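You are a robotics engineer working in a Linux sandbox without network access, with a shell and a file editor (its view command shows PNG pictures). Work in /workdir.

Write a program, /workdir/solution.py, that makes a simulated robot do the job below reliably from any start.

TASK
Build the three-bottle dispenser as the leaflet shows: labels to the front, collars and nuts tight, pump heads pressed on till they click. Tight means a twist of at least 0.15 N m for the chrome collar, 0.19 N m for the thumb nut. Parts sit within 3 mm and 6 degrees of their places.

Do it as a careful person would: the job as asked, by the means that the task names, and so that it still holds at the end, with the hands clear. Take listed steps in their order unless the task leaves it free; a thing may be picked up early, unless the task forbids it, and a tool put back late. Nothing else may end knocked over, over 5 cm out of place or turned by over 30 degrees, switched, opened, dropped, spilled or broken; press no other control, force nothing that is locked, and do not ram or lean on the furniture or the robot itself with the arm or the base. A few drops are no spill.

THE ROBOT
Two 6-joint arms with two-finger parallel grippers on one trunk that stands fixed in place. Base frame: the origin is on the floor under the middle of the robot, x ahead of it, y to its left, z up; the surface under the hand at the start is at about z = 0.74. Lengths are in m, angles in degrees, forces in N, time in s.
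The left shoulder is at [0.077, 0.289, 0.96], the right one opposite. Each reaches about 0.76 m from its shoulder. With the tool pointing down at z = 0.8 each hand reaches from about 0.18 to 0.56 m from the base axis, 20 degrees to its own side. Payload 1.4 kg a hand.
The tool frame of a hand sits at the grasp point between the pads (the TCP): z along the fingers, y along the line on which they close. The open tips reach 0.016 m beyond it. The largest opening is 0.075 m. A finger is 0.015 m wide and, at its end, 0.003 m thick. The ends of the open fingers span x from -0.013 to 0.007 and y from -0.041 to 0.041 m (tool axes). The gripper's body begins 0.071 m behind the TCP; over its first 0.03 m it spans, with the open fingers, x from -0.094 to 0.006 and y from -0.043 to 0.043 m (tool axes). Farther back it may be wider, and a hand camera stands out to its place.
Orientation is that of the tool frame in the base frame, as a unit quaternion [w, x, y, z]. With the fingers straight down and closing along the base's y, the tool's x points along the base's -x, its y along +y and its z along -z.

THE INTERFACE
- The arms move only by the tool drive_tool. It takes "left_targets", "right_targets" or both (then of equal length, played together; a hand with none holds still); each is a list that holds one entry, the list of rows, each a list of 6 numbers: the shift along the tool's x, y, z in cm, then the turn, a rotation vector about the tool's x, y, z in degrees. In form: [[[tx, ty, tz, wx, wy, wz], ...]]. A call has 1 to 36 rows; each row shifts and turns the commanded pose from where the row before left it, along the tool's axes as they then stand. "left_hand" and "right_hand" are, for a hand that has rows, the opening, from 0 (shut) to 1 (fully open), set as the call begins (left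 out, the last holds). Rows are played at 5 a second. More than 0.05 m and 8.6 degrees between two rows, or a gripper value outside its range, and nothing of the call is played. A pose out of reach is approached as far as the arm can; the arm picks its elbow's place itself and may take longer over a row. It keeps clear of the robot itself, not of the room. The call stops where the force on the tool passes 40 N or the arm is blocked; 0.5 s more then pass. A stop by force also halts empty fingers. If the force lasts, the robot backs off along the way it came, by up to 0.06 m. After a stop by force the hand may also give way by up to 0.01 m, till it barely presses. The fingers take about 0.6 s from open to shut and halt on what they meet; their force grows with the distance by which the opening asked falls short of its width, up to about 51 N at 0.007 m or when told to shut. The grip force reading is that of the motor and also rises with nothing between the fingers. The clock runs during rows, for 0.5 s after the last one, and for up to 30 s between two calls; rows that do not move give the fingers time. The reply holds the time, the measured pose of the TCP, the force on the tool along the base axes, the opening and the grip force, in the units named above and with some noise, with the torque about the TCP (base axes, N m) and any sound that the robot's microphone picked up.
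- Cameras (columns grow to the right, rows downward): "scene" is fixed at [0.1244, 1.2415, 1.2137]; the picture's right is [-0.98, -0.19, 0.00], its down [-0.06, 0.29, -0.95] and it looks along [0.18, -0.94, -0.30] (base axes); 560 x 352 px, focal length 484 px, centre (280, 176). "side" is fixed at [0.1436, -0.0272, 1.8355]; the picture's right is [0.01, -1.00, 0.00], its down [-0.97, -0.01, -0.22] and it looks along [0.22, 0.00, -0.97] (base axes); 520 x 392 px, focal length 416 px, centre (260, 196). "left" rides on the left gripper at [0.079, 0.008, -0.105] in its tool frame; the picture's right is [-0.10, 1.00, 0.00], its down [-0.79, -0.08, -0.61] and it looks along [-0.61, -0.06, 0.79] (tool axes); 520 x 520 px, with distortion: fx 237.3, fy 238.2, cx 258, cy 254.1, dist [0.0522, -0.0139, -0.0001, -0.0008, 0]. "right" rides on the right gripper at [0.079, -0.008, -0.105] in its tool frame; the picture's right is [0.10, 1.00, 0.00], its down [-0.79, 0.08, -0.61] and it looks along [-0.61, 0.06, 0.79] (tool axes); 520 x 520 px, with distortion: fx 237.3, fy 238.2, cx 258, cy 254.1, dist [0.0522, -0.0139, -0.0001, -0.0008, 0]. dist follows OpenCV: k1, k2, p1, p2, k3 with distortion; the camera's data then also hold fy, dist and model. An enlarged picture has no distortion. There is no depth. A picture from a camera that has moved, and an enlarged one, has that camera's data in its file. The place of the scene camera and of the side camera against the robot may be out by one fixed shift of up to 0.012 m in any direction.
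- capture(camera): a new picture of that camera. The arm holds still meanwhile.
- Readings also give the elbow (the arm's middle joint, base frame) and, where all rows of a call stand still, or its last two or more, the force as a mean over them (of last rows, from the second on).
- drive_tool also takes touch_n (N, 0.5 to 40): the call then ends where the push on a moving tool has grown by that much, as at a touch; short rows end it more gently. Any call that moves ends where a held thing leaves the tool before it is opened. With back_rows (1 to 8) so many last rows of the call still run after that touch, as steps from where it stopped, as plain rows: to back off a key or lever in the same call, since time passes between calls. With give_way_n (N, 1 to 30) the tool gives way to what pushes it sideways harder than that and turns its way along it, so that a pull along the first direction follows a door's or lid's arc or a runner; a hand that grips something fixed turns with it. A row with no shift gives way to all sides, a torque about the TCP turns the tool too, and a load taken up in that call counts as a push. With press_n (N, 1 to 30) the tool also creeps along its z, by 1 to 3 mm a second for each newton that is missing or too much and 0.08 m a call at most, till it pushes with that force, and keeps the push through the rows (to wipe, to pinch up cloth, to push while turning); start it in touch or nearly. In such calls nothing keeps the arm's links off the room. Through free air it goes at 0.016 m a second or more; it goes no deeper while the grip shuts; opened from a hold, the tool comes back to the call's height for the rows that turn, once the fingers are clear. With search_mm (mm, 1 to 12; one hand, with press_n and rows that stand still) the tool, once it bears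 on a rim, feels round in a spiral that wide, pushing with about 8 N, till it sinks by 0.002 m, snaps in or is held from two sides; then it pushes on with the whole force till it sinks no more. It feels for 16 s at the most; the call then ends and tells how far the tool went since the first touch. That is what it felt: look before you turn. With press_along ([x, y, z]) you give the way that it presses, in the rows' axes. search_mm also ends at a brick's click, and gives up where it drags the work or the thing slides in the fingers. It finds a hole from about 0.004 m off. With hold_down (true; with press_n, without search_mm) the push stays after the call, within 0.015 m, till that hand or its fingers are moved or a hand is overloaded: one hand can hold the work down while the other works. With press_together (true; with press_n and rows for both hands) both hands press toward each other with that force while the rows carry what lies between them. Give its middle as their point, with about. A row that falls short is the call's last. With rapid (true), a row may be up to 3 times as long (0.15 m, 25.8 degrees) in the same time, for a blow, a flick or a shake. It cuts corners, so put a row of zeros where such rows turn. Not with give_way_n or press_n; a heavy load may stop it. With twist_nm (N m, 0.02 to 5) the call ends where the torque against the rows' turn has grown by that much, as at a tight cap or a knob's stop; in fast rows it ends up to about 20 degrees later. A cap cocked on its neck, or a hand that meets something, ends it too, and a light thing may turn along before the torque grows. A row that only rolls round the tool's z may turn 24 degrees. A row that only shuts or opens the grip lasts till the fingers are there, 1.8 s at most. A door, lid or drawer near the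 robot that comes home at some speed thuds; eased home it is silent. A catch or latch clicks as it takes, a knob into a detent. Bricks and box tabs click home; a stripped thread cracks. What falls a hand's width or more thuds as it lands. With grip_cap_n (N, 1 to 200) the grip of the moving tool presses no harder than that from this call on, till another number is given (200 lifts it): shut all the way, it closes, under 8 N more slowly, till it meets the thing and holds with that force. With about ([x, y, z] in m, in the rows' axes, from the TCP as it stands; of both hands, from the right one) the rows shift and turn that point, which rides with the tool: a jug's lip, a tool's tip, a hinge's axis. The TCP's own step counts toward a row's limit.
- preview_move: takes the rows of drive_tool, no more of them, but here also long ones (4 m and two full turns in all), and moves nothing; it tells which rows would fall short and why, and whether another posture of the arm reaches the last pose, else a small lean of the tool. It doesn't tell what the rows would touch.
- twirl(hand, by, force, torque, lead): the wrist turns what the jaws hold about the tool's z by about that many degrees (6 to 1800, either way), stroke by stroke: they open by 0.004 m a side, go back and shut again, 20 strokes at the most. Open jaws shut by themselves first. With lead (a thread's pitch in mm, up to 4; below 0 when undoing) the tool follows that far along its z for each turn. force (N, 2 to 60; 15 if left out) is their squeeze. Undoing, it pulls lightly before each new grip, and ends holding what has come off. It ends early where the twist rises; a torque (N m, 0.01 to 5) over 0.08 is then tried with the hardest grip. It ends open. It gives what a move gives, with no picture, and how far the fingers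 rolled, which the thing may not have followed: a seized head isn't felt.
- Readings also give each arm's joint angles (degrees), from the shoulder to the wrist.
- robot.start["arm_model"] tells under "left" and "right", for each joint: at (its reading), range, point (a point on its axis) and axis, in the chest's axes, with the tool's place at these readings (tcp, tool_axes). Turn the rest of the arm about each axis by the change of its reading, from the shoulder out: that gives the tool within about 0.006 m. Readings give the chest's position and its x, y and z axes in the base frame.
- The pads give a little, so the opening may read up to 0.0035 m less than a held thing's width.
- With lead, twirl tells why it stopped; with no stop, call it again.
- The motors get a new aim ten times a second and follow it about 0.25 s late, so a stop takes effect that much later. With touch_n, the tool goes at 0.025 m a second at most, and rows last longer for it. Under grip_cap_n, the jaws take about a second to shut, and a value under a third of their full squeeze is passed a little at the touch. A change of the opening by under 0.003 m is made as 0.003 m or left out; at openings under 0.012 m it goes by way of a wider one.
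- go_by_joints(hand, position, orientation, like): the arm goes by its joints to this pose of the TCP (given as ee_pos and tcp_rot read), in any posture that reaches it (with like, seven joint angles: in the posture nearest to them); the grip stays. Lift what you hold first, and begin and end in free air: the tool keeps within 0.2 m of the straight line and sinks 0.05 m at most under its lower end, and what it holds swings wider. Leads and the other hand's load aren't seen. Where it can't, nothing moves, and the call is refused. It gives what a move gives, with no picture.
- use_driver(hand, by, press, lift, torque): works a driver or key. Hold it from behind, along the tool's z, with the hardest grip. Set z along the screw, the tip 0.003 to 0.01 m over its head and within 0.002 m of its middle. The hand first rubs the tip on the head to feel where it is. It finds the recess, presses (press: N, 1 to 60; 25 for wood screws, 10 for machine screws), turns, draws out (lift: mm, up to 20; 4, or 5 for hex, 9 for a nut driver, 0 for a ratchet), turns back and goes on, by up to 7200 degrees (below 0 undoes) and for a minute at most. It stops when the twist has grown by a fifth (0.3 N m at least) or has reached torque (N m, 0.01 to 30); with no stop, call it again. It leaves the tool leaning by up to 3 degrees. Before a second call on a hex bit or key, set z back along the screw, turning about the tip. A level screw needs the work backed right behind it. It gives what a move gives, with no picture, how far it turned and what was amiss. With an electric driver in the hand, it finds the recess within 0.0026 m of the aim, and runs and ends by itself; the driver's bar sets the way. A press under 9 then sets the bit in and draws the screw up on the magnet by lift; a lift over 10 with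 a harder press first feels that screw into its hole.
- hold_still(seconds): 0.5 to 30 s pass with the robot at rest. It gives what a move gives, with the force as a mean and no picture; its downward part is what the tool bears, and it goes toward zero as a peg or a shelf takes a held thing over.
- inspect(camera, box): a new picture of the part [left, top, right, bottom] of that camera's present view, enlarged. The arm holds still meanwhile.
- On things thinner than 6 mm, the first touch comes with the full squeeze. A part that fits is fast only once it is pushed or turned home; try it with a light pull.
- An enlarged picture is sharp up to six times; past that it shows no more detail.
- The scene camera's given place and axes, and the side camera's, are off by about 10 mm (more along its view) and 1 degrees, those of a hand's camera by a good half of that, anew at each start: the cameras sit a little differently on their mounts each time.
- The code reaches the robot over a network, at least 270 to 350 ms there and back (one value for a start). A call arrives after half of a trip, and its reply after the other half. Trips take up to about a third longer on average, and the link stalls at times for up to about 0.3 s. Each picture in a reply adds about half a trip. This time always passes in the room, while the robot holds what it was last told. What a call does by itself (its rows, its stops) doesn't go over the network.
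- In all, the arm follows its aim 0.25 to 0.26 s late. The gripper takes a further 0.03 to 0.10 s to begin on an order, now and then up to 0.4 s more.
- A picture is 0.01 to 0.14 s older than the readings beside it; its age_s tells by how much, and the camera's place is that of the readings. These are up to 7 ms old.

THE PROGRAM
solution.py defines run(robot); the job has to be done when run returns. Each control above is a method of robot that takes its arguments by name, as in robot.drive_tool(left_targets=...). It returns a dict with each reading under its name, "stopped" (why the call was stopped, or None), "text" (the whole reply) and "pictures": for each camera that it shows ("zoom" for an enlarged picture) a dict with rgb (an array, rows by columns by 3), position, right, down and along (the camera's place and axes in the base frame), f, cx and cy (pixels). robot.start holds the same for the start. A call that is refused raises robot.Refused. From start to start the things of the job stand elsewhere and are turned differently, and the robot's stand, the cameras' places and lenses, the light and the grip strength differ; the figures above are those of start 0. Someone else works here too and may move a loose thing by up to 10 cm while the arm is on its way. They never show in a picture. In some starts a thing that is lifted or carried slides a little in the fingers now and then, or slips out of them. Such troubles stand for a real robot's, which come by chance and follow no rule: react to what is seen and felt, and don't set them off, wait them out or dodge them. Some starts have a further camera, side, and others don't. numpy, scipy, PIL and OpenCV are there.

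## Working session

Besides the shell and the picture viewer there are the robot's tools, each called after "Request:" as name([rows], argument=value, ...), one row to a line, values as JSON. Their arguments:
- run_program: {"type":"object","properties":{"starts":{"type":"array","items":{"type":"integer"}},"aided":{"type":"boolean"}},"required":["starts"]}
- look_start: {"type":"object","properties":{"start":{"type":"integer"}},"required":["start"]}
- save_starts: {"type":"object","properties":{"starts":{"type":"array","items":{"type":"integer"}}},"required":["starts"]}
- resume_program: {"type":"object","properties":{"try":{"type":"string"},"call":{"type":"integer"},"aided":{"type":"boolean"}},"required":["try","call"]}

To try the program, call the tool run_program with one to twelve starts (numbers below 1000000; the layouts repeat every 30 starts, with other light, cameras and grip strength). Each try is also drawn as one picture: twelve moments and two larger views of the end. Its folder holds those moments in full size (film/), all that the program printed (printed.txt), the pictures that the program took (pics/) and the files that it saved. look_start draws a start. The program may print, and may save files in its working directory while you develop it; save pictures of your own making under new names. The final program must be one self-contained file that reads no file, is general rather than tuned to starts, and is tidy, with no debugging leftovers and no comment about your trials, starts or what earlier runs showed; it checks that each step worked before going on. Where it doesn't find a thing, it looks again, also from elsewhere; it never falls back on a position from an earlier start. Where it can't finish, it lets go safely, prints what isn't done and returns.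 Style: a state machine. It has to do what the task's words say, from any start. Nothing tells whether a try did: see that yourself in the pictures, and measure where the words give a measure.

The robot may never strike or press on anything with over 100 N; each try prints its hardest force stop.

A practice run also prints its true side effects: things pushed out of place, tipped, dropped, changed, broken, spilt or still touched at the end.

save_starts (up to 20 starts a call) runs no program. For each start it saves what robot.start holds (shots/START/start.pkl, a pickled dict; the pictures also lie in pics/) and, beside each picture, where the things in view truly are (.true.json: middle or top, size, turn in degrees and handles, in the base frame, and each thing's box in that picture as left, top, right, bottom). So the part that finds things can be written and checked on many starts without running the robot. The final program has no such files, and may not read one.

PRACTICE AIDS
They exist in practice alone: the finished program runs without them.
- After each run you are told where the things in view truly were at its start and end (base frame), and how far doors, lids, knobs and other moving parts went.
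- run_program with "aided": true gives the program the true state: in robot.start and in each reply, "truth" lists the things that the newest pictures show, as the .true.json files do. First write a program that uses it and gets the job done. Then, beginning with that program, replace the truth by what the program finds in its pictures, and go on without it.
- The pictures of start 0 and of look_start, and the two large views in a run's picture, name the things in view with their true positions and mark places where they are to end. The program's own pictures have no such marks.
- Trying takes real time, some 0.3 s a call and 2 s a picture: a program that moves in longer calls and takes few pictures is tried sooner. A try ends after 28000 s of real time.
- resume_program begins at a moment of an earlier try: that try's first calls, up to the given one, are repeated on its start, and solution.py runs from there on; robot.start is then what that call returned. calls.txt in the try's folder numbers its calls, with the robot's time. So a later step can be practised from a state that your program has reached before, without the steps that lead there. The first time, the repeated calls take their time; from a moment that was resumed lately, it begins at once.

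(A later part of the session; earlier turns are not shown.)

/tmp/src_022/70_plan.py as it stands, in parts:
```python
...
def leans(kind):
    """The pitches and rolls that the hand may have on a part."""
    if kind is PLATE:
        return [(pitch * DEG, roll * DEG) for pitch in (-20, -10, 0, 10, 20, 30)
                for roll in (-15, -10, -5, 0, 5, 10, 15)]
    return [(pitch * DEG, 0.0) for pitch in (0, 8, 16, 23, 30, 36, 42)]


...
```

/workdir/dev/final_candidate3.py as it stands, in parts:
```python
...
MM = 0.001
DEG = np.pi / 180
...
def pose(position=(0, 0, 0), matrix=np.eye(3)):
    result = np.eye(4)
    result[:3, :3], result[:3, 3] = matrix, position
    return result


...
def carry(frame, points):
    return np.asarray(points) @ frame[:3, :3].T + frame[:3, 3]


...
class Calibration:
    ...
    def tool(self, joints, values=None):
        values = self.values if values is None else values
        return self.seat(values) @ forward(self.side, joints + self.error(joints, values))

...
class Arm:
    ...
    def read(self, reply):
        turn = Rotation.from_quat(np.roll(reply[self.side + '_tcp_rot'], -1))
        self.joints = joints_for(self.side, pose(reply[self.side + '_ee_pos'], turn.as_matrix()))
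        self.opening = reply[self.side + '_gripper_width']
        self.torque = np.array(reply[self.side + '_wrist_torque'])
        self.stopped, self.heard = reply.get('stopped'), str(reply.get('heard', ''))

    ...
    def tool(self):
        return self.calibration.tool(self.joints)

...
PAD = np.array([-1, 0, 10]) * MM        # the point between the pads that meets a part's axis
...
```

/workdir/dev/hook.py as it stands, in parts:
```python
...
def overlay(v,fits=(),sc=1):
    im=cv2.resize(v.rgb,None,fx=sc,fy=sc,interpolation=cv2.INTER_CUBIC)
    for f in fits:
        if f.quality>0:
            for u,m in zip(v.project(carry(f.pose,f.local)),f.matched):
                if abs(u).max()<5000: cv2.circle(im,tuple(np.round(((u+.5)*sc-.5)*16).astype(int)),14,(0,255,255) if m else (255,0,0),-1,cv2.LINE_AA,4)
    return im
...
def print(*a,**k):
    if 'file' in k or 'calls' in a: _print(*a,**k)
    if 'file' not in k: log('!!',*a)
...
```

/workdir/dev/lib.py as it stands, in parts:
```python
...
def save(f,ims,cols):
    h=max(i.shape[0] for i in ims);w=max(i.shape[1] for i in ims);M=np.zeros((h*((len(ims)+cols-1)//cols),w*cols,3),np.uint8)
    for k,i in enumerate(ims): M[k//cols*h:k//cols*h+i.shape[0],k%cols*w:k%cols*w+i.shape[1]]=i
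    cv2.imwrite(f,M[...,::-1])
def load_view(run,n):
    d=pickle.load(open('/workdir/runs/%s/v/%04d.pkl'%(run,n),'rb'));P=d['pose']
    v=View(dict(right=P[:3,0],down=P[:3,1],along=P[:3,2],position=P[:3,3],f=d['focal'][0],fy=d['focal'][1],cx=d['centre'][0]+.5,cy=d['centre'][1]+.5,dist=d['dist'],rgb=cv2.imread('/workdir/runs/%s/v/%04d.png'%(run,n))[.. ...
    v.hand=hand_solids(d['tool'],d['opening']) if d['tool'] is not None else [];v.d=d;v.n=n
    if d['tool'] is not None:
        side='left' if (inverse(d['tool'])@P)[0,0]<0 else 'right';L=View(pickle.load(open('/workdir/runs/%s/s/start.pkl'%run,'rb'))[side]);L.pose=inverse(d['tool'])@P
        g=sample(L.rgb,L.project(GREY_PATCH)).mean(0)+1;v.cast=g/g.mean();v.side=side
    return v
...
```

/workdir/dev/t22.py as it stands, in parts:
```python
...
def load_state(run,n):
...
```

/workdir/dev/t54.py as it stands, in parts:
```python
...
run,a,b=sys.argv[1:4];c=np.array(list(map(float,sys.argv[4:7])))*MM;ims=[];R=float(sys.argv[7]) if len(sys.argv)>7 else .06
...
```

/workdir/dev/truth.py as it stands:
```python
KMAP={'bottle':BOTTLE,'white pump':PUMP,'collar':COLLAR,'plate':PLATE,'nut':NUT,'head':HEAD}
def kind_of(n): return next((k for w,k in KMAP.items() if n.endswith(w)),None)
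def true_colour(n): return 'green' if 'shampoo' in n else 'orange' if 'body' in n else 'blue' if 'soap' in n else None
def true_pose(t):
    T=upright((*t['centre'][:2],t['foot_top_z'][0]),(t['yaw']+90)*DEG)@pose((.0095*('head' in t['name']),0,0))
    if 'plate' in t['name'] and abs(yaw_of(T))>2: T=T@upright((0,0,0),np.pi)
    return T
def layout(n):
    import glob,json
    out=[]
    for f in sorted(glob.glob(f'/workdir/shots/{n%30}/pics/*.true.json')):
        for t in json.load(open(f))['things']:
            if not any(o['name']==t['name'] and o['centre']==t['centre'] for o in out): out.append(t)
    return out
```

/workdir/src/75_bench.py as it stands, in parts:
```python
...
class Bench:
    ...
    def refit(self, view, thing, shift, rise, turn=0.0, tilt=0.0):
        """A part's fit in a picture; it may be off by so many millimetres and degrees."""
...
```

View /workdir/runs/033_start72/film.png

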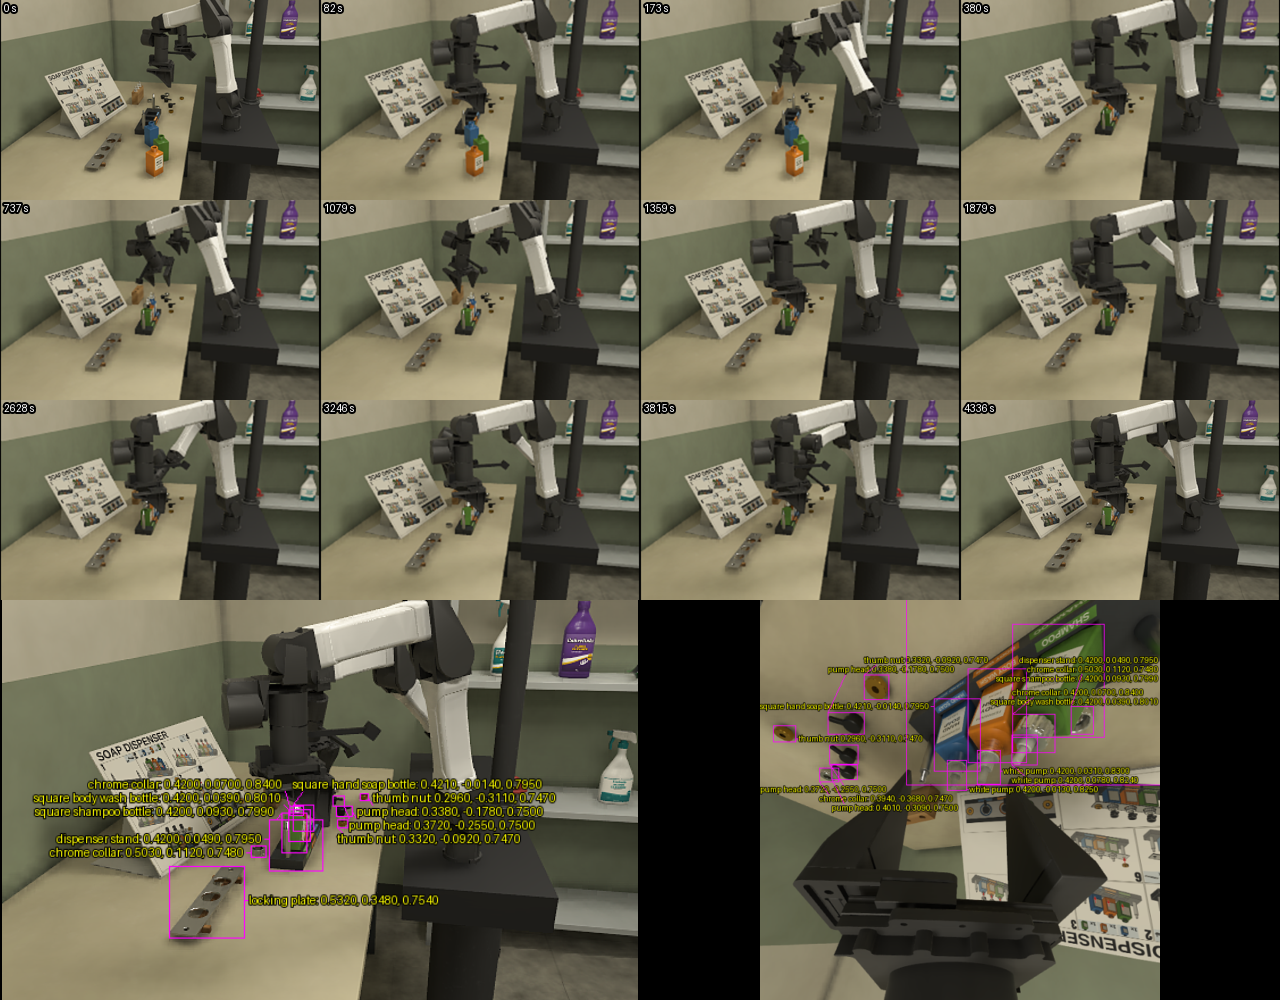

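```bash
cd /workdir; n=$(grep -n "!! *screw" runs/033_start72/dev.log | head -1 | cut -d: -f1); sed -n "$((n-62)),$((n+12))p" runs/033_start72/dev.log | cut -c1-175; cat dev/t53.py
```

```text
  v239 collar q0.93 n86 sh0.83 d [ 0.   0.1 -0.   0.  -0.  -0. ] at [  1.5  61.9 138.4] tilt0.3 yaw-30.7 vs truth [-8.1 20.2  0.4] yaw 0 (tilt 1)
  v239 pump q0.97 n93 sh0.40 d [1.1 0.3 0.1 0.  0.  0. ] at [ 1.1 62.3 36.1] tilt0.0 yaw-0.7 vs truth [-8.4 19.7  0.1] yaw 0 (tilt 0)
== insert @239 544s real630 collar 62
 #240 551s r n23 [0. 0. 0.] press=4 F [-1.  -1.3  3.4] T [-0.11, 0.01, -0.03] w30.8 f57   
  v241 collar q0.88 n52 sh0.53 d [ 0.  0.  0.  0.  0. -0.] at [ 1.2 62.4 99.3] tilt0.3 yaw-30.7 vs truth [-8.4 19.8 -1.7] yaw 0 (tilt 0)
== unhand @241 551s real640 collar 62
== screw @241 551s real640 collar 62
 #242 556s r n14 [3.2 6.9 7.3] grip=32 twist=0.2 open=0 F [-1.4 -3.1  4.9] T [-0.2, 0.06, 0.01] w30.8 f35   
 #243 561s r n21 [ -2.1 -17.1  -5. ] open=0.581 F [-3.3 -2.5 -0.2] T [0.0, -0.03, -0.03] w44.1 f0   
  v244 collar q0.37 n34 sh0.82 d [ 0.6 -0.8  0.1  0.   0.   0. ] at [ 1.7 61.6 99.3] tilt0.0 yaw-30.7 vs truth [-6.9 19.9 -0.7] yaw 0 (tilt 0)
== screw @244 561s real656 collar 62
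 #245 567s r n22 [ 0.1 17.1  6.1] grip=32 twist=0.2 open=0 F [ 0.  -5.2 -0.6] T [-0.01, -0.12, 0.05] w30.8 f34   
 #246 572s r n21 [ -2.1 -17.1  -5. ] open=0.581 F [-3.3 -1.9  0. ] T [0.0, -0.01, -0.03] w43.7 f0   
  v247 collar q0.46 n33 sh0.64 d [-0.3  0.1 -1.4  0.   0.   0. ] at [ 0.8 62.5 97.8] tilt0.0 yaw-30.7 vs truth [-7.8 19.8 -2.2] yaw 0 (tilt 0)
== screw @247 572s real678 collar 62
 #248 579s r n22 [ 0.1 17.1  6.1] grip=32 twist=0.2 open=0 F [-0.7 -2.7  0. ] T [-0.01, -0.1, 0.04] w31.2 f28   
 #249 584s r n21 [ -2.1 -17.1  -5. ] open=0.581 F [-3.  -1.8 -0.8] T [-0.02, -0.06, -0.01] w42.9 f0   
  v250 collar q0.46 n38 sh0.75 d [ 0.2  0.  -0.7  0.   0.   0. ] at [ 1.3 62.4 98.6] tilt0.0 yaw-30.7 vs truth [-6.3 20.7 -0.4] yaw 0 (tilt 0)
== screw @250 584s real699 collar 62
 #251 591s r n22 [ 0.1 17.1  6.1] grip=32 twist=0.2 open=0 F [-1.6 -3.3 -0.2] T [-0.03, -0.09, 0.03] w31.2 f28   
 #252 596s r n21 [ -2.1 -17.1  -5. ] open=0.581 F [-0.2  0.1  0.9] T [-0.02, -0.03, -0.02] w44.1 f0   
  v253 collar q0.36 n32 sh0.81 d [ 0.9 -1.4 -0.3  0.   0.   0. ] at [ 2.  60.9 98.9] tilt0.0 yaw-30.7 vs truth [-6.5 19.2  0.9] yaw 0 (tilt 0)
== screw @253 596s real719 collar 62
 #254 602s r n22 [ 0.1 17.1  6.1] grip=32 twist=0.2 open=0 F [-0.4 -3.5  0.3] T [0.04, -0.05, 0.06] w30.8 f28   
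 #255 607s r n21 [ -2.1 -17.1  -5. ] open=0.581 F [-0.7 -1.   0.9] T [0.0, -0.04, -0.03] w44.1 f0   
  v256 collar q0.37 n33 sh0.80 d [ 0.3 -1.  -0.8  0.   0.   0. ] at [ 1.4 61.3 98.4] tilt0.0 yaw-30.7 vs truth [-6.1 19.7  1.4] yaw 0 (tilt 0)
== screw @256 607s real738 collar 62
 #257 614s r n22 [ 0.1 17.1  6.1] grip=32 twist=0.2 open=0 F [-0.5 -3.1 -0.8] T [-0.02, -0.09, 0.04] w31.2 f33   
 #258 619s r n21 [ -2.1 -17.1  -5. ] open=0.581 F [-1.9 -1.8  0.2] T [0.01, -0.05, -0.04] w44.1 f1   
  v259 collar q0.42 n38 sh0.81 d [ 1.2 -1.4 -0.2  0.   0.   0. ] at [ 2.3 61.  99.1] tilt0.0 yaw-30.7 vs truth [-6.3 19.3  2.1] yaw 0 (tilt 0)
== screw @259 619s real759 collar 62
 #260 626s r n22 [ 0.1 17.1  6.1] grip=32 twist=0.2 open=0 F [-1.5 -4.5 -1.2] T [0.01, -0.06, 0.03] w30.8 f33   
 #261 631s r n22 [ -2.  -17.1  -5.1] open=0.581 F [-3.  -1.9  0.2] T [0.01, -0.04, -0.02] w43.7 f0   
  v262 collar q0.40 n29 sh0.65 d [ 0.   0.7 -1.1  0.   0.   0. ] at [ 1.1 63.  98.2] tilt0.0 yaw-30.7 vs truth [-7.4 21.4  2.2] yaw 0 (tilt 0)
== screw @262 631s real783 collar 62
 #263 638s r n22 [ 0.1 17.1  6.1] grip=32 twist=0.2 open=0 F [-1.4 -3.2  0.5] T [0.0, -0.08, 0.04] w31.2 f28   
 #264 643s r n21 [ -2.1 -17.1  -5. ] open=0.581 F [-2.3 -2.5 -1.9] T [0.02, 0.0, -0.02] w43.3 f0   
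  v265 collar q0.40 n39 sh0.88 d [0.8 0.1 5.  0.  0.  0. ] at [  1.9  62.5 104.2] tilt0.0 yaw-30.7 vs truth [-6.6 20.8  9.2] yaw 0 (tilt 0)
== screw @265 643s real804 collar 62
 #266 648s r n22 [ 0.1 17.1  6.1] grip=32 twist=0.2 open=0 F [0.4 1.1 3. ] T [-0.04, 0.18, -0.24] w30.4 f28 in row 17: the torque grew by the amount asked  
 #267 652s r n14 [  2.9 -11.6  -5.5] open=0.581 F [-2.8 -2.  -0.8] T [-0.01, -0.01, -0.04] w43.3 f0   
  v268 collar q0.33 n29 sh0.81 d [-0.2 -0.4  1.2  0.   0.   0. ] at [  0.9  61.9 100.5] tilt0.0 yaw-30.7 vs truth [-5.6 20.3  5.5] yaw 0 (tilt 1)
== tighten @268 652s real821 collar 62
 #269 655s r n5 [0. 0. 0.] grip=200 open=0 F [1.6 0.9 4.1] T [-0.09, 0.0, -0.07] w28.5 f57   
 #270 656s r n3 [-0.4  0.6 -0.4]  F [2.2 2.6 4.8] T [-0.15, 0.04, 0.11] w27.7 f57   
 #271 657s r n3 [-0.4  0.6 -0.3]  F [2.6 2.  4.5] T [-0.1, 0.06, 0.27] w27.4 f57   
 #272 659s r n3 [-0.3  0.6 -0.3]  F [2.2 2.7 4.1] T [-0.06, 0.06, 0.4] w27.4 f58   
 #273 660s r n3 [-0.3  0.7 -0.2]  F [0.9 1.5 3. ] T [0.01, 0.01, 0.0] w0.0 f44 in row 3: the held thing left the tool  
 #274 662s r n4 [ 8.7 -0.3 -2.1]  F [1.2 3.4 3.3] T [0.0, 0.04, 0.03] w0.0 f44   
 #275 663s r n3 [-0.3  0.7 -0.1]  F [0.5 4.  3. ] T [0.0, 0.04, -0.01] w0.0 f44   
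 #276 665s r n3 [-0.2  0.7 -0.1]  F [0.9 3.5 1.8] T [-0.02, 0.07, 0.03] w0.0 f43   
 #277 666s r n3 [-0.2  0.8 -0. ]  F [1.5 3.2 2.5] T [-0.08, 0.02, 0.01] w0.0 f44   
 #278 668s r n3 [-0.1  0.8  0. ]  F [1.9 3.9 1.8] T [-0.08, 0.0, 0.04] w0.0 f44   
 #279 669s r n3 [-0.1  0.8  0.1]  F [2.2 4.  1.8] T [-0.06, 0.04, 0.06] w0.0 f44   
 #280 670s r n3 [-0.1  0.8  0.1]  F [2.3 3.8 1.1] T [-0.03, 0.06, 0.04] w0.0 f43   
 #281 672s r n3 [-0.   0.8  0.2]  F [2.9 4.  1.4] T [-0.05, 0.04, 0.06] w0.0 f44   
 #282 673s r n3 [-0.   0.7  0.2]  F [2.  2.8 0.8] T [-0.09, 0.04, 0.05] w0.0 f44   
 #283 675s r n3 [0.  0.7 0.2]  F [2.3 3.2 1.5] T [-0.02, -0.02, 0.04] w0.0 f44   
 #284 679s r n13 [  1.8 -10.1   1.3] open=0.581 F [-3.4 -2.1 -0.8] T [0.02, -0.03, 0.01] w44.1 f0   
  v285 collar q0.27 n23 sh0.78 d [1.5 1.1 0.5 0.  0.  0. ] at [ 2.5 63.4 99.7] tilt0.0 yaw-30.7 
== screw @285 679s real875 collar 62
 #286 686s r n22 [ 0.1 17.1  6.2] grip=32 twist=0.2 open=0 F [-1.6 -1.9 -0.7] T [0.04, 0.03, 0.01] w0.0 f43   
!! screw: the fingers came off the collar
== recover @286 686s real885 collar 62
 #287 688s r n2 [0. 0. 0.] grip=200 open=0.555 F [1.  3.8 1.4] T [-0.07, -0.04, 0.04] w40.7 f0   
 #288 690s r n7 [-18.7  15.8 -35.2]  F [1.5 2.1 0.3] T [0.02, 0.02, 0.01] w41.0 f0   
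== check_stand @288 690s real890 collar 62
 #289 698s r n36 [-202.  -613.4  -28.9] open=1 F [ 0.7 -0.3  0.9] T [0.03, 0.02, 0.02] w74.9 f0   
 #290 704s l n21 [ -92.3 -292.2   25.7] open=1 F [-0.4 -0.3  0.5] T [0.03, 0.04, 0.06] w74.9 f0   
  v291 STAND q0.75 n302 sh0.87 d [-0.8  0.7 -0.6  0.1  0.1  0. ] at [-0.8  0.7 -0.6] tilt0.2 yaw-0.7 
  v292 collar q0.34 n31 sh0.81 d [ 2.1  2.6 -6.3 -0.5  0.4  0. ] at [ 2.  64.6 94.7] tilt0.6 yaw-0.7 
== search @292 704s real900 collar 62
 #293 708s l n11 [  2.  -26.7  53.8] open=1 F [-0.1 -0.2  0.6] T [0.02, -0.02, -0.01] w74.9 f0   
  v294 found [('collar', '', 12, [499.0, 29.0], 93), ('collar', '', 30, [368.0, 25.0], 99), ('collar', '', 34, [370.0, 168.0], 99), ('collar', '', 20, [384.0, 63.0], 96), ('co
  v294 collar q0.72 n81 sh1.00 d [ 2.1 -0.5  1.5 -0.  -0.5  0.1] at [-26.2  15.8  35.8] tilt99.1 yaw-178.9 
# where were things of a kind between calls a and b: RUN kind a b
exec(open('/workdir/dev/t22.py').read().split("if __name__")[0])
run,name,a,b=sys.argv[1:5];seen={};B=load_state(run,min(s for s in states(run,'search') if s>=int(a)))
print('stand',B.stand.pose[:3,3]/MM,yaw_of(B.stand.pose)/DEG)
for f in sorted(glob.glob('/workdir/runs/%s/v/*.pkl'%run)):
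    n=int(f[-8:-4])
    if int(a)<=n<=int(b):
        for t in pickle.load(open(f,'rb'))['truth']:
            if name in t['name']: seen.setdefault((t['name'][-12:],tuple((np.array(t['centre'])*1000).round().astype(int).tolist()),t['tilt'],t['yaw']),[]).append(n)
for k,v in seen.items(): print(k,v[:12],len(v))
```

```bash
cd /workdir; cat dev/t54.py; sed -n 1,200p dev/lib.py | head -60; cat > /tmp/t.py <<'EOF'
exec(open('/workdir/dev/t22.py').read().split("if __name__")[0])
run='033_start72'
for n in (241,244,247,250,265,268):
    b=load_state(run,n);w=b.winding;a=b.arm
    if not w: continue
    wanted=w.tool(np.r_[b.plan.goal[:2,3],b.plan.thing.pose[2,3]],w.first)
    print(n,'first/last',w.first/DEG,w.last/DEG,'az',a.azimuth/DEG,'miss',(carry(a.tool,PAD)-carry(wanted,PAD))/MM,'lag',w.lag/MM,'lean',b.plan.hold.leans[b.plan.row]/DEG,'joints',a.joints/DEG,(a.joints-a.aim)/DEG)
EOF
python3 /tmp/t.py; python3 dev/t53.py 033_start72 collar 239 292 | head -20
```

```text
exec(open('/workdir/dev/t22.py').read().split("if __name__")[0])
import os
run,a,b=sys.argv[1:4];c=np.array(list(map(float,sys.argv[4:7])))*MM;ims=[];R=float(sys.argv[7]) if len(sys.argv)>7 else .06
for n in range(int(a),int(b)):
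    if os.path.exists('/workdir/runs/%s/v/%04d.pkl'%(run,n)):
        v=load_view(run,n)
        if v.sees(c[None]).all():
            u=v.project(c);r=int(R*v.scale(c));im=cv2.resize(cv2.getRectSubPix(v.rgb,(2*r,2*r),tuple(u)),(200,200),interpolation=cv2.INTER_CUBIC);cv2.putText(im,'%d %.1f'%(n,v.scale(c)*MM),(2,12),0,.45,(255,255,0));ims.append(im)
save('/tmp/m.png',ims[:12],6)
import glob,pickle,sys,json
for _f in sorted(glob.glob('/workdir/src/*.py')): exec(compile(open(_f).read(),_f,'exec'))
np.set_printoptions(precision=2,suppress=True,linewidth=170)
def overlay(v,fits=(),sc=1,pts=None):
    im=cv2.resize(v.rgb,None,fx=sc,fy=sc,interpolation=cv2.INTER_CUBIC)
    def dot(u,c):
        if abs(u).max()<5000: cv2.circle(im,tuple(np.round(((u+.5)*sc-.5)*16).astype(int)),16,c,-1,cv2.LINE_AA,4)
    for f in fits:
        if f.quality>0:
            for u,m in zip(v.project(carry(f.pose,f.local)),f.matched): dot(u,(0,255,255) if m else (255,0,0))
    if pts is not None:
        for u in v.project(pts): dot(u,(255,0,255))
    return im
def save(f,ims,cols):
    h=max(i.shape[0] for i in ims);w=max(i.shape[1] for i in ims);M=np.zeros((h*((len(ims)+cols-1)//cols),w*cols,3),np.uint8)
    for k,i in enumerate(ims): M[k//cols*h:k//cols*h+i.shape[0],k%cols*w:k%cols*w+i.shape[1]]=i
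    cv2.imwrite(f,M[...,::-1])
def load_view(run,n):
    d=pickle.load(open('/workdir/runs/%s/v/%04d.pkl'%(run,n),'rb'));P=d['pose']
    v=View(dict(right=P[:3,0],down=P[:3,1],along=P[:3,2],position=P[:3,3],f=d['focal'][0],fy=d['focal'][1],cx=d['centre'][0]+.5,cy=d['centre'][1]+.5,dist=d['dist'],rgb=cv2.imread('/workdir/runs/%s/v/%04d.png'%(run,n))[...,::-1]))
    v.hand=hand_solids(d['tool'],d['opening']) if d['tool'] is not None else [];v.d=d;v.n=n
    if d['tool'] is not None:
        side='left' if (inverse(d['tool'])@P)[0,0]<0 else 'right';L=View(pickle.load(open('/workdir/runs/%s/s/start.pkl'%run,'rb'))[side]);L.pose=inverse(d['tool'])@P
        g=sample(L.rgb,L.project(GREY_PATCH)).mean(0)+1;v.cast=g/g.mean();v.side=side
    return v
exec(open('/workdir/dev/truth.py').read())
241 first/last 116.55022296828047 -19.44977703171953 az 44.550222968280465 miss [-0.25 -0.45  0.78] lag [0. 0. 0.] lean [30.  0.] joints [50.6  43.31 73.44 28.85  0.11  5.15] [ 0.02 -0.   -0.03  0.08  0.07  0.04]
244 first/last 116.55022296828047 -19.44977703171953 az 115.35384952267485 miss [ 5.23  1.9  -2.98] lag [0. 0. 0.] lean [30.  0.] joints [ 44.77  59.57  42.75  60.88 -30.23 -68.35] [ 0.06 -1.24  3.11 -3.83  1.    1.25]
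247 first/last 116.55022296828047 -19.44977703171953 az 115.21330632076551 miss [ 5.54  1.51 -3.91] lag [0. 0. 0.] lean [30.  0.] joints [ 44.66  59.65  42.84  60.78 -30.41 -68.28] [-0.06 -1.16  3.2  -3.94  0.81  1.32]
250 first/last 116.55022296828047 -19.44977703171953 az 115.41875400580314 miss [ 4.95  2.08 -3.23] lag [0. 0. 0.] lean [30.  0.] joints [ 44.74  59.81  42.36  61.18 -30.44 -68.42] [ 0.02 -1.    2.73 -3.53  0.78  1.18]
265 first/last 116.55022296828047 -19.44977703171953 az 115.35896708164765 miss [ 5.71  0.49 -3.11] lag [0. 0. 0.] lean [30.  0.] joints [ 44.6   59.84  42.24  61.47 -30.34 -68.54] [-0.12 -0.97  2.6  -3.24  0.88  1.07]
268 first/last 116.55022296828047 -19.44977703171953 az 119.27934713582418 miss [3.3  3.49 2.97] lag [0. 0. 0.] lean [30.  0.] joints [ 45.    62.57  35.45  67.2  -30.63 -72.53] [ 0.28  1.76 -4.18  2.48  0.59 -2.93]
stand [410.67  70.35 740.  ] -0.7204315631148297
('hrome collar', (421, 112, 886), 1, -141.0) [239] 1
('hrome collar', (478, -239, 747), 0, -123.0) [239, 241, 244, 247, 250, 253, 256, 259, 262, 265, 268, 285] 14
('hrome collar', (394, -368, 747), 0, -71.0) [239, 241, 244, 247, 250, 253, 256, 259, 262, 265, 268, 285] 14
('hrome collar', (421, 113, 848), 0, -141.0) [241] 1
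('hrome collar', (420, 112, 848), 0, 156.0) [244] 1
('hrome collar', (420, 113, 847), 0, 23.0) [247] 1
('hrome collar', (419, 112, 846), 0, -114.0) [250] 1
('hrome collar', (420, 112, 846), 0, 111.0) [253] 1
('hrome collar', (419, 112, 845), 0, -27.0) [256] 1
('hrome collar', (420, 112, 844), 0, -162.0) [259] 1
('hrome collar', (420, 112, 843), 0, 59.0) [262] 1
('hrome collar', (420, 112, 843), 0, -77.0) [265] 1
('hrome collar', (418, 112, 843), 1, -152.0) [268] 1
('hrome collar', (425, 99, 845), 9, -161.0) [285] 1
('hrome collar', (420, 97, 845), 10, -161.0) [291, 292] 2
```

```bash
cd /workdir; cat > /tmp/t.py <<'EOF'
exec(open('/workdir/dev/t22.py').read().split("if __name__")[0])
run='033_start72';ims=[]
for n in (241,244,253,268):
    b=load_state(run,n);v=load_view(run,n);t=b.plan.thing
    f=b.refit(v,t,2,2);print(n,f.quality)
    ims.append(overlay(v,[f],1))
    for sh in (3,4,5):
        g=b.refit(v,t,sh,3);print('  ',sh,g.quality,g.twist[:3]/MM)
save('/tmp/m.png',ims,2)
EOF
python3 /tmp/t.py; grep -n "class Fit" -A95 src/30_vision.py
```

```text
241 0.8813559322033898
   3 0.8813559322033898 [ 0.  0. -0.]
   4 0.8813559322033898 [ 0.  0. -0.]
   5 0.8813559322033898 [ 0.03  0.02 -0.02]
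244 0.37362637362637363
   3 0.3582089552238806 [-3.64 -3.56 -1.64]
   4 0.5217391304347826 [-3.35 -1.36 -1.98]
   5 0.2537313432835821 [-6.43 -8.46 -1.73]
253 0.35555555555555557
   3 0.37333333333333335 [-2.26 -3.57 -2.55]
   4 0.3424657534246575 [-2.55 -3.42 -2.74]
   5 0.8613861386138614 [14.87 -4.83  0.65]
268 0.3258426966292135
   3 0.2826086956521739 [ 1.21 -1.86  2.58]
   4 0.3191489361702128 [ 6.34 -3.96 -2.58]
   5 0.22666666666666666 [-3.77  0.45  0.55]
113:class Fit:
114-    """The pose of a shape that puts its outline on the edges in a picture.
115-
116-    spread holds, as columns, the moves (shift and turn about the pivot) by which the guess may
117-    be off, each one standard deviation long. quality is the share of the visible outline that
118-    found its edge.
119-    """
120-
121-    def __init__(self, view, shape, guess, spread, others=(), pivot=None):
122-        self.view, self.shape, self.guess, self.others = view, shape, guess, others
123-        self.spread = np.diag(spread) if np.ndim(spread) == 1 else spread
124-        self.spread = self.spread[:, self.spread.any(0)]
125-        self.pivot = guess[:3, 3] if pivot is None else pivot
126-        self.pose, self.quality, self.share, self.count = guess, 0.0, 0.0, 0
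127-        self.amounts = np.zeros(self.spread.shape[1])
128-        edges = self.edges(2)
129-        if len(edges.local) < 12:
130-            return
131-        width = np.percentile(np.linalg.norm(edges.jacobian @ self.spread, axis=1), 85)
132-        self.search(1.5 * width)
133-        self.search(min(1.5 * width, 9 * np.median(edges.noise)))
134-        self.refine()
135-
136-    def edges(self, reach):
137-        twist = self.spread @ self.amounts
138-        self.pose = pose(twist[:3]) @ about(self.pivot, twist[3:]) @ self.guess
139-        return Edges(self.view, self.shape, self.pose, self.pivot + twist[:3], self.others, reach)
140-
141-    def search(self, width):
142-        """Tries many moves of about this many pixels, and narrows down on the best."""
143-        edges, size = self.edges(min(2.4 * width + 3, 110)), len(self.amounts)
144-        slope, random = edges.jacobian @ self.spread, np.random.default_rng(0)
145-        best, count = np.zeros((1, size)), len(slope)
146-        if not count:
147-            return
148-        for share in (1, 0.35, 0.2, 0.12, 0.07):
149-            scatter = np.linalg.cholesky(np.linalg.inv(
150-                2 * slope.T @ slope / count / (share * width) ** 2 + np.eye(size) / 4))
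151-            pool = np.repeat(best, 1000 // len(best), 0)
152-            pool += random.normal(size=pool.shape) @ scatter.T * random.random((len(pool), 1))
153-            score = edges.scores(pool @ self.spread.T, 0.3 * share * width) / count
154-            score -= 0.004 * ((pool + self.amounts) ** 2).sum(1)
155-            best = pool[np.argsort(-score)[:25]]
156-        self.amounts = self.amounts + best[0]
157-
158-    def refine(self):
159-        for loose in (6, 4, 3, 2, 1.5, 1.5):
160-            edges = self.edges(12)
161-            if len(edges.local) < 12:
162-                self.quality = 0.0
163-                return
164-            offset, distinct = edges.nearest(1 + loose * np.median(edges.noise))
165-            slope = edges.jacobian @ self.spread
166-            change = np.zeros(len(self.amounts))
167-            for _ in range(4):
168-                miss = (offset - slope @ change) / edges.noise
169-                weight = distinct / edges.noise ** 2 / (1 + (miss / loose) ** 2) ** 2 / 4
170-                normal = slope.T @ (weight[:, None] * slope) + np.eye(len(change))
171-                change = np.linalg.solve(normal, slope.T @ (weight * offset) - self.amounts)
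172-            self.amounts = self.amounts + change
173-        self.information = edges.jacobian.T @ (weight[:, None] * edges.jacobian)
174-        self.matched = distinct & (np.abs(miss) < 2.5)
175-        self.local, self.share = edges.local, edges.share
176-        self.quality, self.count = self.matched.mean(), self.matched.sum()
177-        self.twist = self.spread @ self.amounts
178-        self.edges(2)
179-
180-
181-def fingertip(light, expected, inward, scale):
182-    """The pixel of a fingertip's inner corner, or None if it does not stand out clearly."""
183-    reach, fine = int(16 * MM * scale), 8
184-    corner = np.maximum(expected.round().astype(int) - reach, 0)
185-    patch = light[corner[1]:corner[1] + 2 * reach, corner[0]:corner[0] + 2 * reach]
186-    patch = cv2.resize(patch, None, fx=fine, fy=fine, interpolation=cv2.INTER_CUBIC)
187-    dark, bright = np.percentile(patch[-fine:], 5), np.median(patch)
188-    labels = cv2.connectedComponents((patch < 0.6 * dark + 0.4 * bright).astype(np.uint8))[1]
189-    rows, columns = np.nonzero(labels == labels[-1, patch[-1].argmin()])
190-    across = columns[rows == rows.min() + int(1.5 * MM * scale * fine)]
191-    if rows.min() == 0 or not len(across) or not 3.2 < np.ptp(across) / fine / scale / MM < 5:
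192-        return None
193-    edge = inward * ((inward * across).max() + 0.5)
194-    return corner + (np.array([edge + 0.5, rows.min()]) / fine - 0.5)
195-
196-
```

View /tmp/m.png

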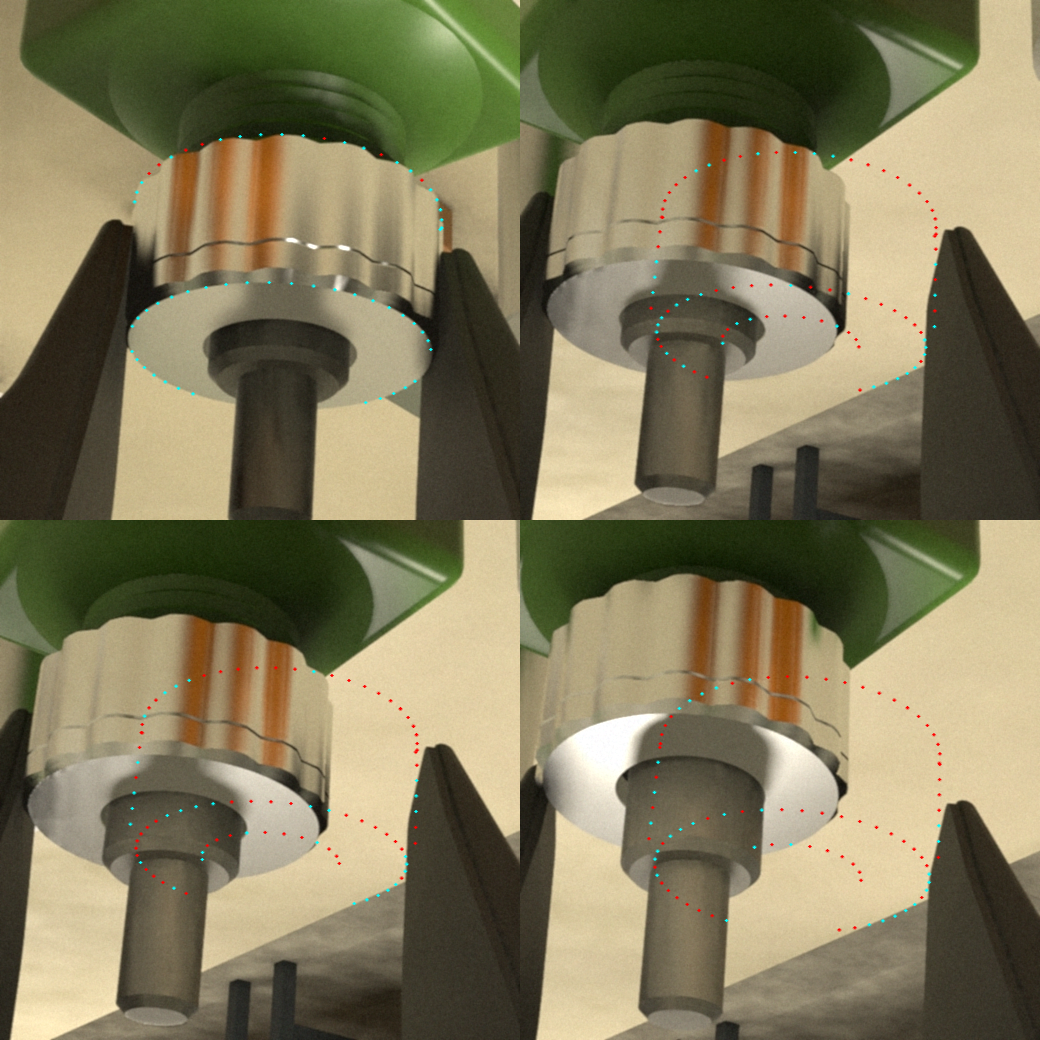

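```bash
cd /workdir; cat src/40_kinematics.py; n=$(grep -n "== screw" runs/033_start72/dev.log | head -1 | cut -d: -f1); head -$n runs/033_start72/dev.log | grep "STAND\|^== calib\|^== align\|^== verify\|fingert" | cut -c1-130
```

```text
# ---------------------------------------------------------------------------- kinematics

SHOULDERS = {'left': np.array([0.06, 0.3, 0.96]), 'right': np.array([0.06, -0.3, 0.96])}
JOINT_AXES = np.array([[0, 0, 1], [0, 1, 0], [0, 1, 0], [0, 1, 0], [-1, 0, 0], [0, 0, -1]], float)
JOINT_POINTS = np.array([[0, 0, 0], [0.02, 0, 0], [0.02, 0, 0.264], [0.265, 0, 0.324],
                         [0.265, 0, 0.25], [0.265, 0, 0.25]])
JOINT_ZERO = np.array([0, 0, 90, 90, 0, 0]) * DEG
TOOL_AT_ZERO = pose((0.221, 0, 0.0837), hand_axes(0, 0))
JOINT_LOW = np.array([-120, -60, 27, -80, -75, -114]) * DEG
JOINT_HIGH = np.array([120, 114, 168, 86, 75, 114]) * DEG
UPPER_ARM, FOREARM, FOREARM_BEND = 0.264, np.hypot(0.245, 0.06), np.arctan2(0.06, 0.245)


def forward(side, joints):
    frame = pose(SHOULDERS[side])
    for axis, point, angle in zip(JOINT_AXES, JOINT_POINTS, joints - JOINT_ZERO):
        frame = frame @ about(point, axis * angle)
    return frame @ TOOL_AT_ZERO


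def joints_for(side, tool):
    """The joint angles for a tool pose; out of reach, the elbow comes out straight."""
    wrist = carry(tool, (-0.044, 0, -0.1663)) - SHOULDERS[side]
    base = np.arctan2(wrist[1], wrist[0])
    axes = rotation(-UP * base) @ tool[:3, :3]
    swing, pitch = np.arcsin(np.clip(-axes[1, 2], -1, 1)), np.arctan2(axes[0, 2], -axes[2, 2])
    out = np.hypot(*wrist[:2]) - 0.02 - 0.074 * np.sin(pitch)
    high = wrist[2] + 0.074 * np.cos(pitch)
    bend = np.arccos(np.clip((out ** 2 + high ** 2 - UPPER_ARM ** 2 - FOREARM ** 2)
                             / (2 * UPPER_ARM * FOREARM), -1, 1))
    shoulder = np.arctan2(out, high) - np.arctan2(FOREARM * np.sin(bend),
                                                  UPPER_ARM + FOREARM * np.cos(bend))
    elbow = bend + FOREARM_BEND
    roll = np.arctan2(*(hand_axes(0, pitch, -swing).T @ axes)[1::-1, 0])
    return np.array([base, shoulder, elbow, np.pi - pitch - shoulder - elbow, swing, roll])


def bending(joints):
    """Rough moments of the arm's weight about its joints, in N m."""
    upper = np.sin(joints[1])
    fore = np.sin(joints[1] + joints[2] - FOREARM_BEND)
    hand = np.sin(joints[1:4].sum())
    wrist = 1.6 * hand * np.cos(joints[4]) - 0.25 * np.cos(joints[1:4].sum()) * np.cos(joints[5])
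    elbow = wrist + 5 * fore
    return np.array([0, elbow + 8.5 * upper, elbow, wrist,
                     -0.4 * np.sin(joints[4]) + 0.25 * np.sin(joints[5]), 0])


class Calibration:
    """Where a hand's camera truly is, given what the motors read. A Kalman filter learns the
    joints' offsets and sag, the seat of the arm and of the camera, and the joints' play, which
    only holds near the last posture."""

    OFFSET, SAG, BASE, MOUNT, PLAY = (slice(6 * i, 6 * i + 6) for i in range(5))
    DOUBT = np.r_[np.array([1, 1, 1, 2.5, 2, 2]) * DEG,
                  np.array([0, 0.08, 0.1, 0.6, 0.6, 0]) * DEG,
                  0.03, 0.03, 0.008, 0.6 * DEG, 0.8 * DEG, 3 * DEG,
                  [5 * MM] * 3, [1.2 * DEG] * 3,
                  np.array([0.22, 0.1, 0.1, 0.2, 0.2, 0.2]) * DEG]

    def __init__(self, side, mount):
        self.side, self.mount = side, mount
        self.values = np.zeros(30)
        self.covariance = np.diag(self.DOUBT ** 2)
        self.posture = np.zeros(6)

    def nearness(self, joints):
        return np.exp(-(np.linalg.norm(joints - self.posture) / (40 * DEG)) ** 2)

    def seat(self, values):
        shoulder = pose(SHOULDERS[self.side])
        return shoulder @ step(values[self.BASE]) @ inverse(shoulder)

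    def error(self, joints, values):
        return (values[self.OFFSET] + values[self.SAG] * bending(joints)
                + values[self.PLAY] * self.nearness(joints))

    def tool(self, joints, values=None):
        values = self.values if values is None else values
        return self.seat(values) @ forward(self.side, joints + self.error(joints, values))

    def camera(self, joints, values=None):
        values = self.values if values is None else values
        return self.tool(joints, values) @ self.mount @ step(values[self.MOUNT])

    def joints(self, tool):
        """What the motors read when the tool truly has this pose."""
        true = joints_for(self.side, inverse(self.seat(self.values)) @ tool)
        return true - self.error(true - self.error(true, self.values), self.values)

    def moved_to(self, joints):
        """A copy for a look from this posture, where the play is unknown again."""
        moved, keep = copy.copy(self), np.ones(30)
        keep[self.PLAY] = 0
        moved.values, moved.posture = self.values * keep, joints
        moved.covariance = (self.covariance * np.outer(keep, keep)
                            + np.diag((1 - keep) * self.DOUBT ** 2))
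        return moved

    def slopes(self, pivot):
        """How the world seems to shift, and to turn about the pivot, with each value."""
        camera, centre = self.camera(self.posture), pose(pivot)
        return np.array([twist_of(inverse(centre) @ camera @ inverse(
            self.camera(self.posture, self.values + unit * 1e-5)) @ centre) / 1e-5
            for unit in np.eye(30)]).T

    def learn(self, slopes, twist, information):
        expected = slopes @ self.covariance @ slopes.T
        gain = self.covariance @ slopes.T @ np.linalg.inv(expected)
        left = np.linalg.inv(np.linalg.inv(expected) + information)
        self.values = self.values + gain @ twist
        self.covariance = self.covariance - gain @ (expected - left) @ gain.T

    def learn_fingertips(self, views, opening):
        """Sets the camera right against the fingers. They stand still in these pictures while
        what lies behind them changes. Returns whether they were made out."""
        view, light = views[0], np.max([view.light.max(2) for view in views], 0)
        tips = np.array([(FINGERTIP + (0, opening / 2, 0)) * (1, side, 1) for side in (-1, 1)])

        def expected(values):
            view.pose = self.mount @ step(values[self.MOUNT])
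            return view.project(tips).ravel()

        found = [fingertip(light, pixel, inward, view.scale(tips[0]))
                 for pixel, inward in zip(expected(self.values).reshape(2, 2), (1, -1))]
        if any(pixel is None for pixel in found):
            return False
        slopes = np.array([expected(self.values + unit * 1e-5) - expected(self.values)
                           for unit in np.eye(30)]).T / 1e-5
        gain = self.covariance @ slopes.T @ np.linalg.inv(
            slopes @ self.covariance @ slopes.T + np.eye(4) * (0.15 * MM * view.scale(tips[0])) ** 2)
        self.values = self.values + gain @ (np.ravel(found) - expected(self.values))
        self.covariance = self.covariance - gain @ slopes @ self.covariance
        return True
  v3 STAND q0.78 n225 sh0.65 d [-3.   4.1  6.1  1.8  1.3 -0.3] at  tilt2.2 yaw-0.3 
  v3 STAND q0.66 n203 sh0.65 d [-1.8  3.1  8.3  4.7 -6.1 -0.2] at  tilt7.7 yaw43.8 
  v3 STAND q0.19 n65 sh1.00 d [-5.4 -0.5 -6.4  1.6  0.8 -4. ] at  tilt1.7 yaw-4.0 
  v5 STAND q0.79 n281 sh0.80 d [-3.7 -4.1  7.7  0.8  0.8 -0.7] at  tilt1.1 yaw-0.7 
  v5 STAND q0.44 n208 sh1.00 d [-2.7 -7.1  5.  -3.5 -5.6  1.7] at  tilt6.6 yaw-42.3 
  v5 STAND q0.42 n190 sh0.96 d [-3.  -5.5  8.5  0.1  0.6 -0.9] at  tilt0.6 yaw-0.9 
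  v8 STAND q0.84 n285 sh0.86 d [-0.3 -1.6  3.2  1.6  1.9 -0.7] at  tilt2.5 yaw-0.7 
== calibrate @8 26s real19
  v10 STAND q0.79 n348 sh0.99 d [ -7.9 -13.   -0.1   0.4   0.1   0.1] at [ -7.8 -13.1  -0.1] tilt0.4 yaw-0.6 
  v13 STAND q0.78 n366 sh1.00 d [ 1.  -2.1  0.5 -0.1  0.4  0. ] at [ 1.  -2.1  0.5] tilt0.5 yaw-0.7 
  v16 STAND q0.72 n147 sh0.57 d [ 1.7  0.8  1.  -0.1 -0.2 -0.1] at [1.7 0.8 1. ] tilt0.2 yaw-0.8 
  v19 STAND q0.87 n253 sh0.65 d [-0.1  0.4 -0.6  0.  -0.1  0. ] at [-0.1  0.4 -0.6] tilt0.1 yaw-0.7 
  v22 STAND q0.84 n134 sh0.52 d [-0.8 -0.2 -0.2  0.   0.1  0.1] at [-0.8 -0.2 -0.2] tilt0.1 yaw-0.6 
  v25 STAND q0.72 n283 sh0.84 d [-0.4  1.   0.3 -0.   0.1 -0. ] at [-0.4  1.   0.3] tilt0.1 yaw-0.7 
  v28 STAND q0.90 n258 sh0.86 d [-0.6  0.8 -1.6  0.   0.2 -0. ] at [-0.6  0.8 -1.6] tilt0.2 yaw-0.7 
  v32 STAND q0.72 n335 sh1.00 d [-4.3 -4.9 21.8  4.4 -3.1  0. ] at [13.9  8.9 21.8] tilt5.4 yaw0.0 
== calibrate @32 82s real64
  v34 STAND q0.77 n323 sh0.94 d [-4.1  2.3 -1.7  0.7  0.1  0.1] at [-4.2  2.2 -1.7] tilt0.7 yaw-0.6 
  v37 STAND q0.72 n277 sh1.00 d [12.5 -0.7 -1.9  0.2 -1.2 -0.2] at [12.5 -0.6 -1.9] tilt1.2 yaw-1.0 
  v40 STAND q0.82 n166 sh0.66 d [-0.7  1.7  1.3  0.4 -0.1 -0.1] at [-0.7  1.7  1.3] tilt0.4 yaw-0.8 
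  v43 STAND q0.69 n289 sh0.89 d [-1.2  0.6  1.5  0.1 -0.   0.1] at [-1.2  0.6  1.5] tilt0.1 yaw-0.7 
  v46 STAND q0.79 n353 sh1.00 d [0.6 0.6 0.1 0.1 0.1 0. ] at [0.6 0.6 0.1] tilt0.1 yaw-0.7 
  v49 STAND q0.69 n302 sh0.99 d [0.4 0.4 0.2 0.  0.  0. ] at [0.4 0.4 0.2] tilt0.0 yaw-0.7 
  v52 STAND q0.75 n334 sh1.00 d [-0.6 -0.4 -0.7 -0.1  0.1  0. ] at [-0.5 -0.4 -0.7] tilt0.2 yaw-0.7 
== align @84 236s real272 bottle 62
  v85 STAND q0.69 n272 sh0.85 d [-0.6  0.5 -0.9  0.1  0.1 -0. ] at [-0.6  0.5 -0.9] tilt0.1 yaw-0.7 
  v88 STAND q0.70 n279 sh0.85 d [-0.1  0.4 -0.6  0.   0.   0. ] at [-0.1  0.4 -0.6] tilt0.0 yaw-0.7 
  v91 STAND q0.73 n292 sh0.85 d [-0.2  0.  -0.3 -0.   0.  -0. ] at [-0.2 -0.  -0.3] tilt0.0 yaw-0.7 
  v94 STAND q0.73 n286 sh0.84 d [-0.2  0.  -0.1 -0.   0.  -0. ] at [-0.2  0.  -0.1] tilt0.0 yaw-0.7 
== verify @99 255s real299 bottle 62
  v100 STAND q0.80 n312 sh0.84 d [-0.1 -0.   0.4  0.  -0.  -0. ] at [-0.1 -0.   0.4] tilt0.0 yaw-0.8 
== align @111 285s real330 bottle 0
  v112 STAND q0.70 n291 sh0.93 d [ 0.2 -0.3 -0.8  0.1 -0.1 -0.1] at [ 0.2 -0.2 -0.8] tilt0.1 yaw-0.8 
  v115 STAND q0.72 n300 sh0.93 d [ 0.8  0.4 -0.6  0.1 -0.1  0. ] at [ 0.8  0.4 -0.6] tilt0.1 yaw-0.7 
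  v118 STAND q0.72 n299 sh0.93 d [ 0.5  0.4 -0.1  0.1 -0.1  0. ] at [ 0.5  0.4 -0.1] tilt0.1 yaw-0.7 
  v121 STAND q0.71 n293 sh0.93 d [ 0.4 -0.5  0.7  0.  -0.1 -0.1] at [ 0.4 -0.5  0.7] tilt0.1 yaw-0.8 
== verify @127 307s real356 bottle 0
  v128 STAND q0.70 n292 sh0.94 d [ 0.1 -0.5  0.4  0.  -0.1 -0. ] at [ 0.1 -0.5  0.4] tilt0.1 yaw-0.7 
== align @141 349s real402 bottle -62
  v142 STAND q0.80 n71 sh0.29 d [-0.8 -0.5 -0.2  0.   0.  -0.1] at [-0.8 -0.5 -0.2] tilt0.1 yaw-0.8 
  v145 STAND q0.75 n66 sh0.29 d [-0.3 -0.5  0.3 -0.   0.  -0. ] at [-0.3 -0.5  0.3] tilt0.0 yaw-0.7 
  v148 STAND q0.75 n60 sh0.26 d [-0.2 -0.3 -0.   0.  -0.  -0. ] at [-0.2 -0.3 -0. ] tilt0.0 yaw-0.8 
  v151 STAND q0.74 n64 sh0.28 d [-0.2 -0.2  0.4 -0.1  0.   0. ] at [-0.2 -0.2  0.4] tilt0.1 yaw-0.7 
== verify @157 368s real430 bottle -62
  v158 STAND q0.78 n82 sh0.34 d [-0.8 -0.9  0.5 -0.1  0.  -0.1] at [-0.8 -0.9  0.5] tilt0.1 yaw-0.8 
== align @168 403s real462 pump 62
  v169 STAND q0.73 n104 sh0.32 d [ 0.4  1.3  0.5  0.2 -0.1 -0.1] at [0.4 1.3 0.5] tilt0.2 yaw-0.8 
  v172 STAND q0.74 n103 sh0.31 d [-0.2  1.   0.3  0.2  0.  -0.1] at [-0.2  1.   0.3] tilt0.2 yaw-0.9 
== verify @177 418s real483 pump 62
  v178 STAND q0.70 n99 sh0.32 d [-0.2  0.7  0.2  0.1  0.  -0.2] at [-0.2  0.7  0.2] tilt0.1 yaw-0.9 
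== align @188 448s real514 pump 0
  v189 STAND q0.74 n174 sh0.52 d [-0.7  0.3  0.1 -0.   0.1 -0. ] at [-0.7  0.3  0.1] tilt0.1 yaw-0.7 
  v192 STAND q0.76 n175 sh0.52 d [-0.5  0.4 -0.   0.   0.  -0. ] at [-0.5  0.4 -0. ] tilt0.1 yaw-0.7 
== verify @197 463s real534 pump 0
  v198 STAND q0.72 n165 sh0.51 d [-0.5  0.   0.2 -0.   0.   0.1] at [-0.5  0.   0.2] tilt0.1 yaw-0.7 
== align @208 491s real560 pump -62
  v209 STAND q0.67 n266 sh0.89 d [-0.3 -1.  -0.7 -0.2  0.   0. ] at [-0.3 -1.  -0.7] tilt0.2 yaw-0.7 
  v212 STAND q0.67 n263 sh0.88 d [ 1.1 -2.1 -0.  -0.1 -0.1 -0.1] at [ 1.2 -2.1 -0. ] tilt0.2 yaw-0.9 
  v215 STAND q0.68 n266 sh0.88 d [ 1.9 -2.2  0.2 -0.1 -0.1 -0.2] at [ 1.9 -2.2  0.2] tilt0.2 yaw-0.9 
  v218 STAND q0.67 n261 sh0.87 d [ 1.7 -2.5 -0.2 -0.1 -0.1 -0.2] at [ 1.7 -2.5 -0.2] tilt0.2 yaw-0.9 
== verify @224 514s real589 pump -62
  v225 STAND q0.65 n227 sh0.78 d [ 1.4 -1.9  0.3 -0.1 -0.1 -0.1] at [ 1.4 -1.9  0.3] tilt0.1 yaw-0.9 
== align @234 541s real623 collar 62
  v235 STAND q0.70 n105 sh0.34 d [-1.1 -0.2 -0.9 -0.1  0.1 -0. ] at [-1.1 -0.2 -0.9] tilt0.2 yaw-0.7 
  v238 STAND q0.72 n108 sh0.34 d [-1.1  0.2 -0.8 -0.1  0.1 -0. ] at [-1.1  0.2 -0.8] tilt0.1 yaw-0.7 
```

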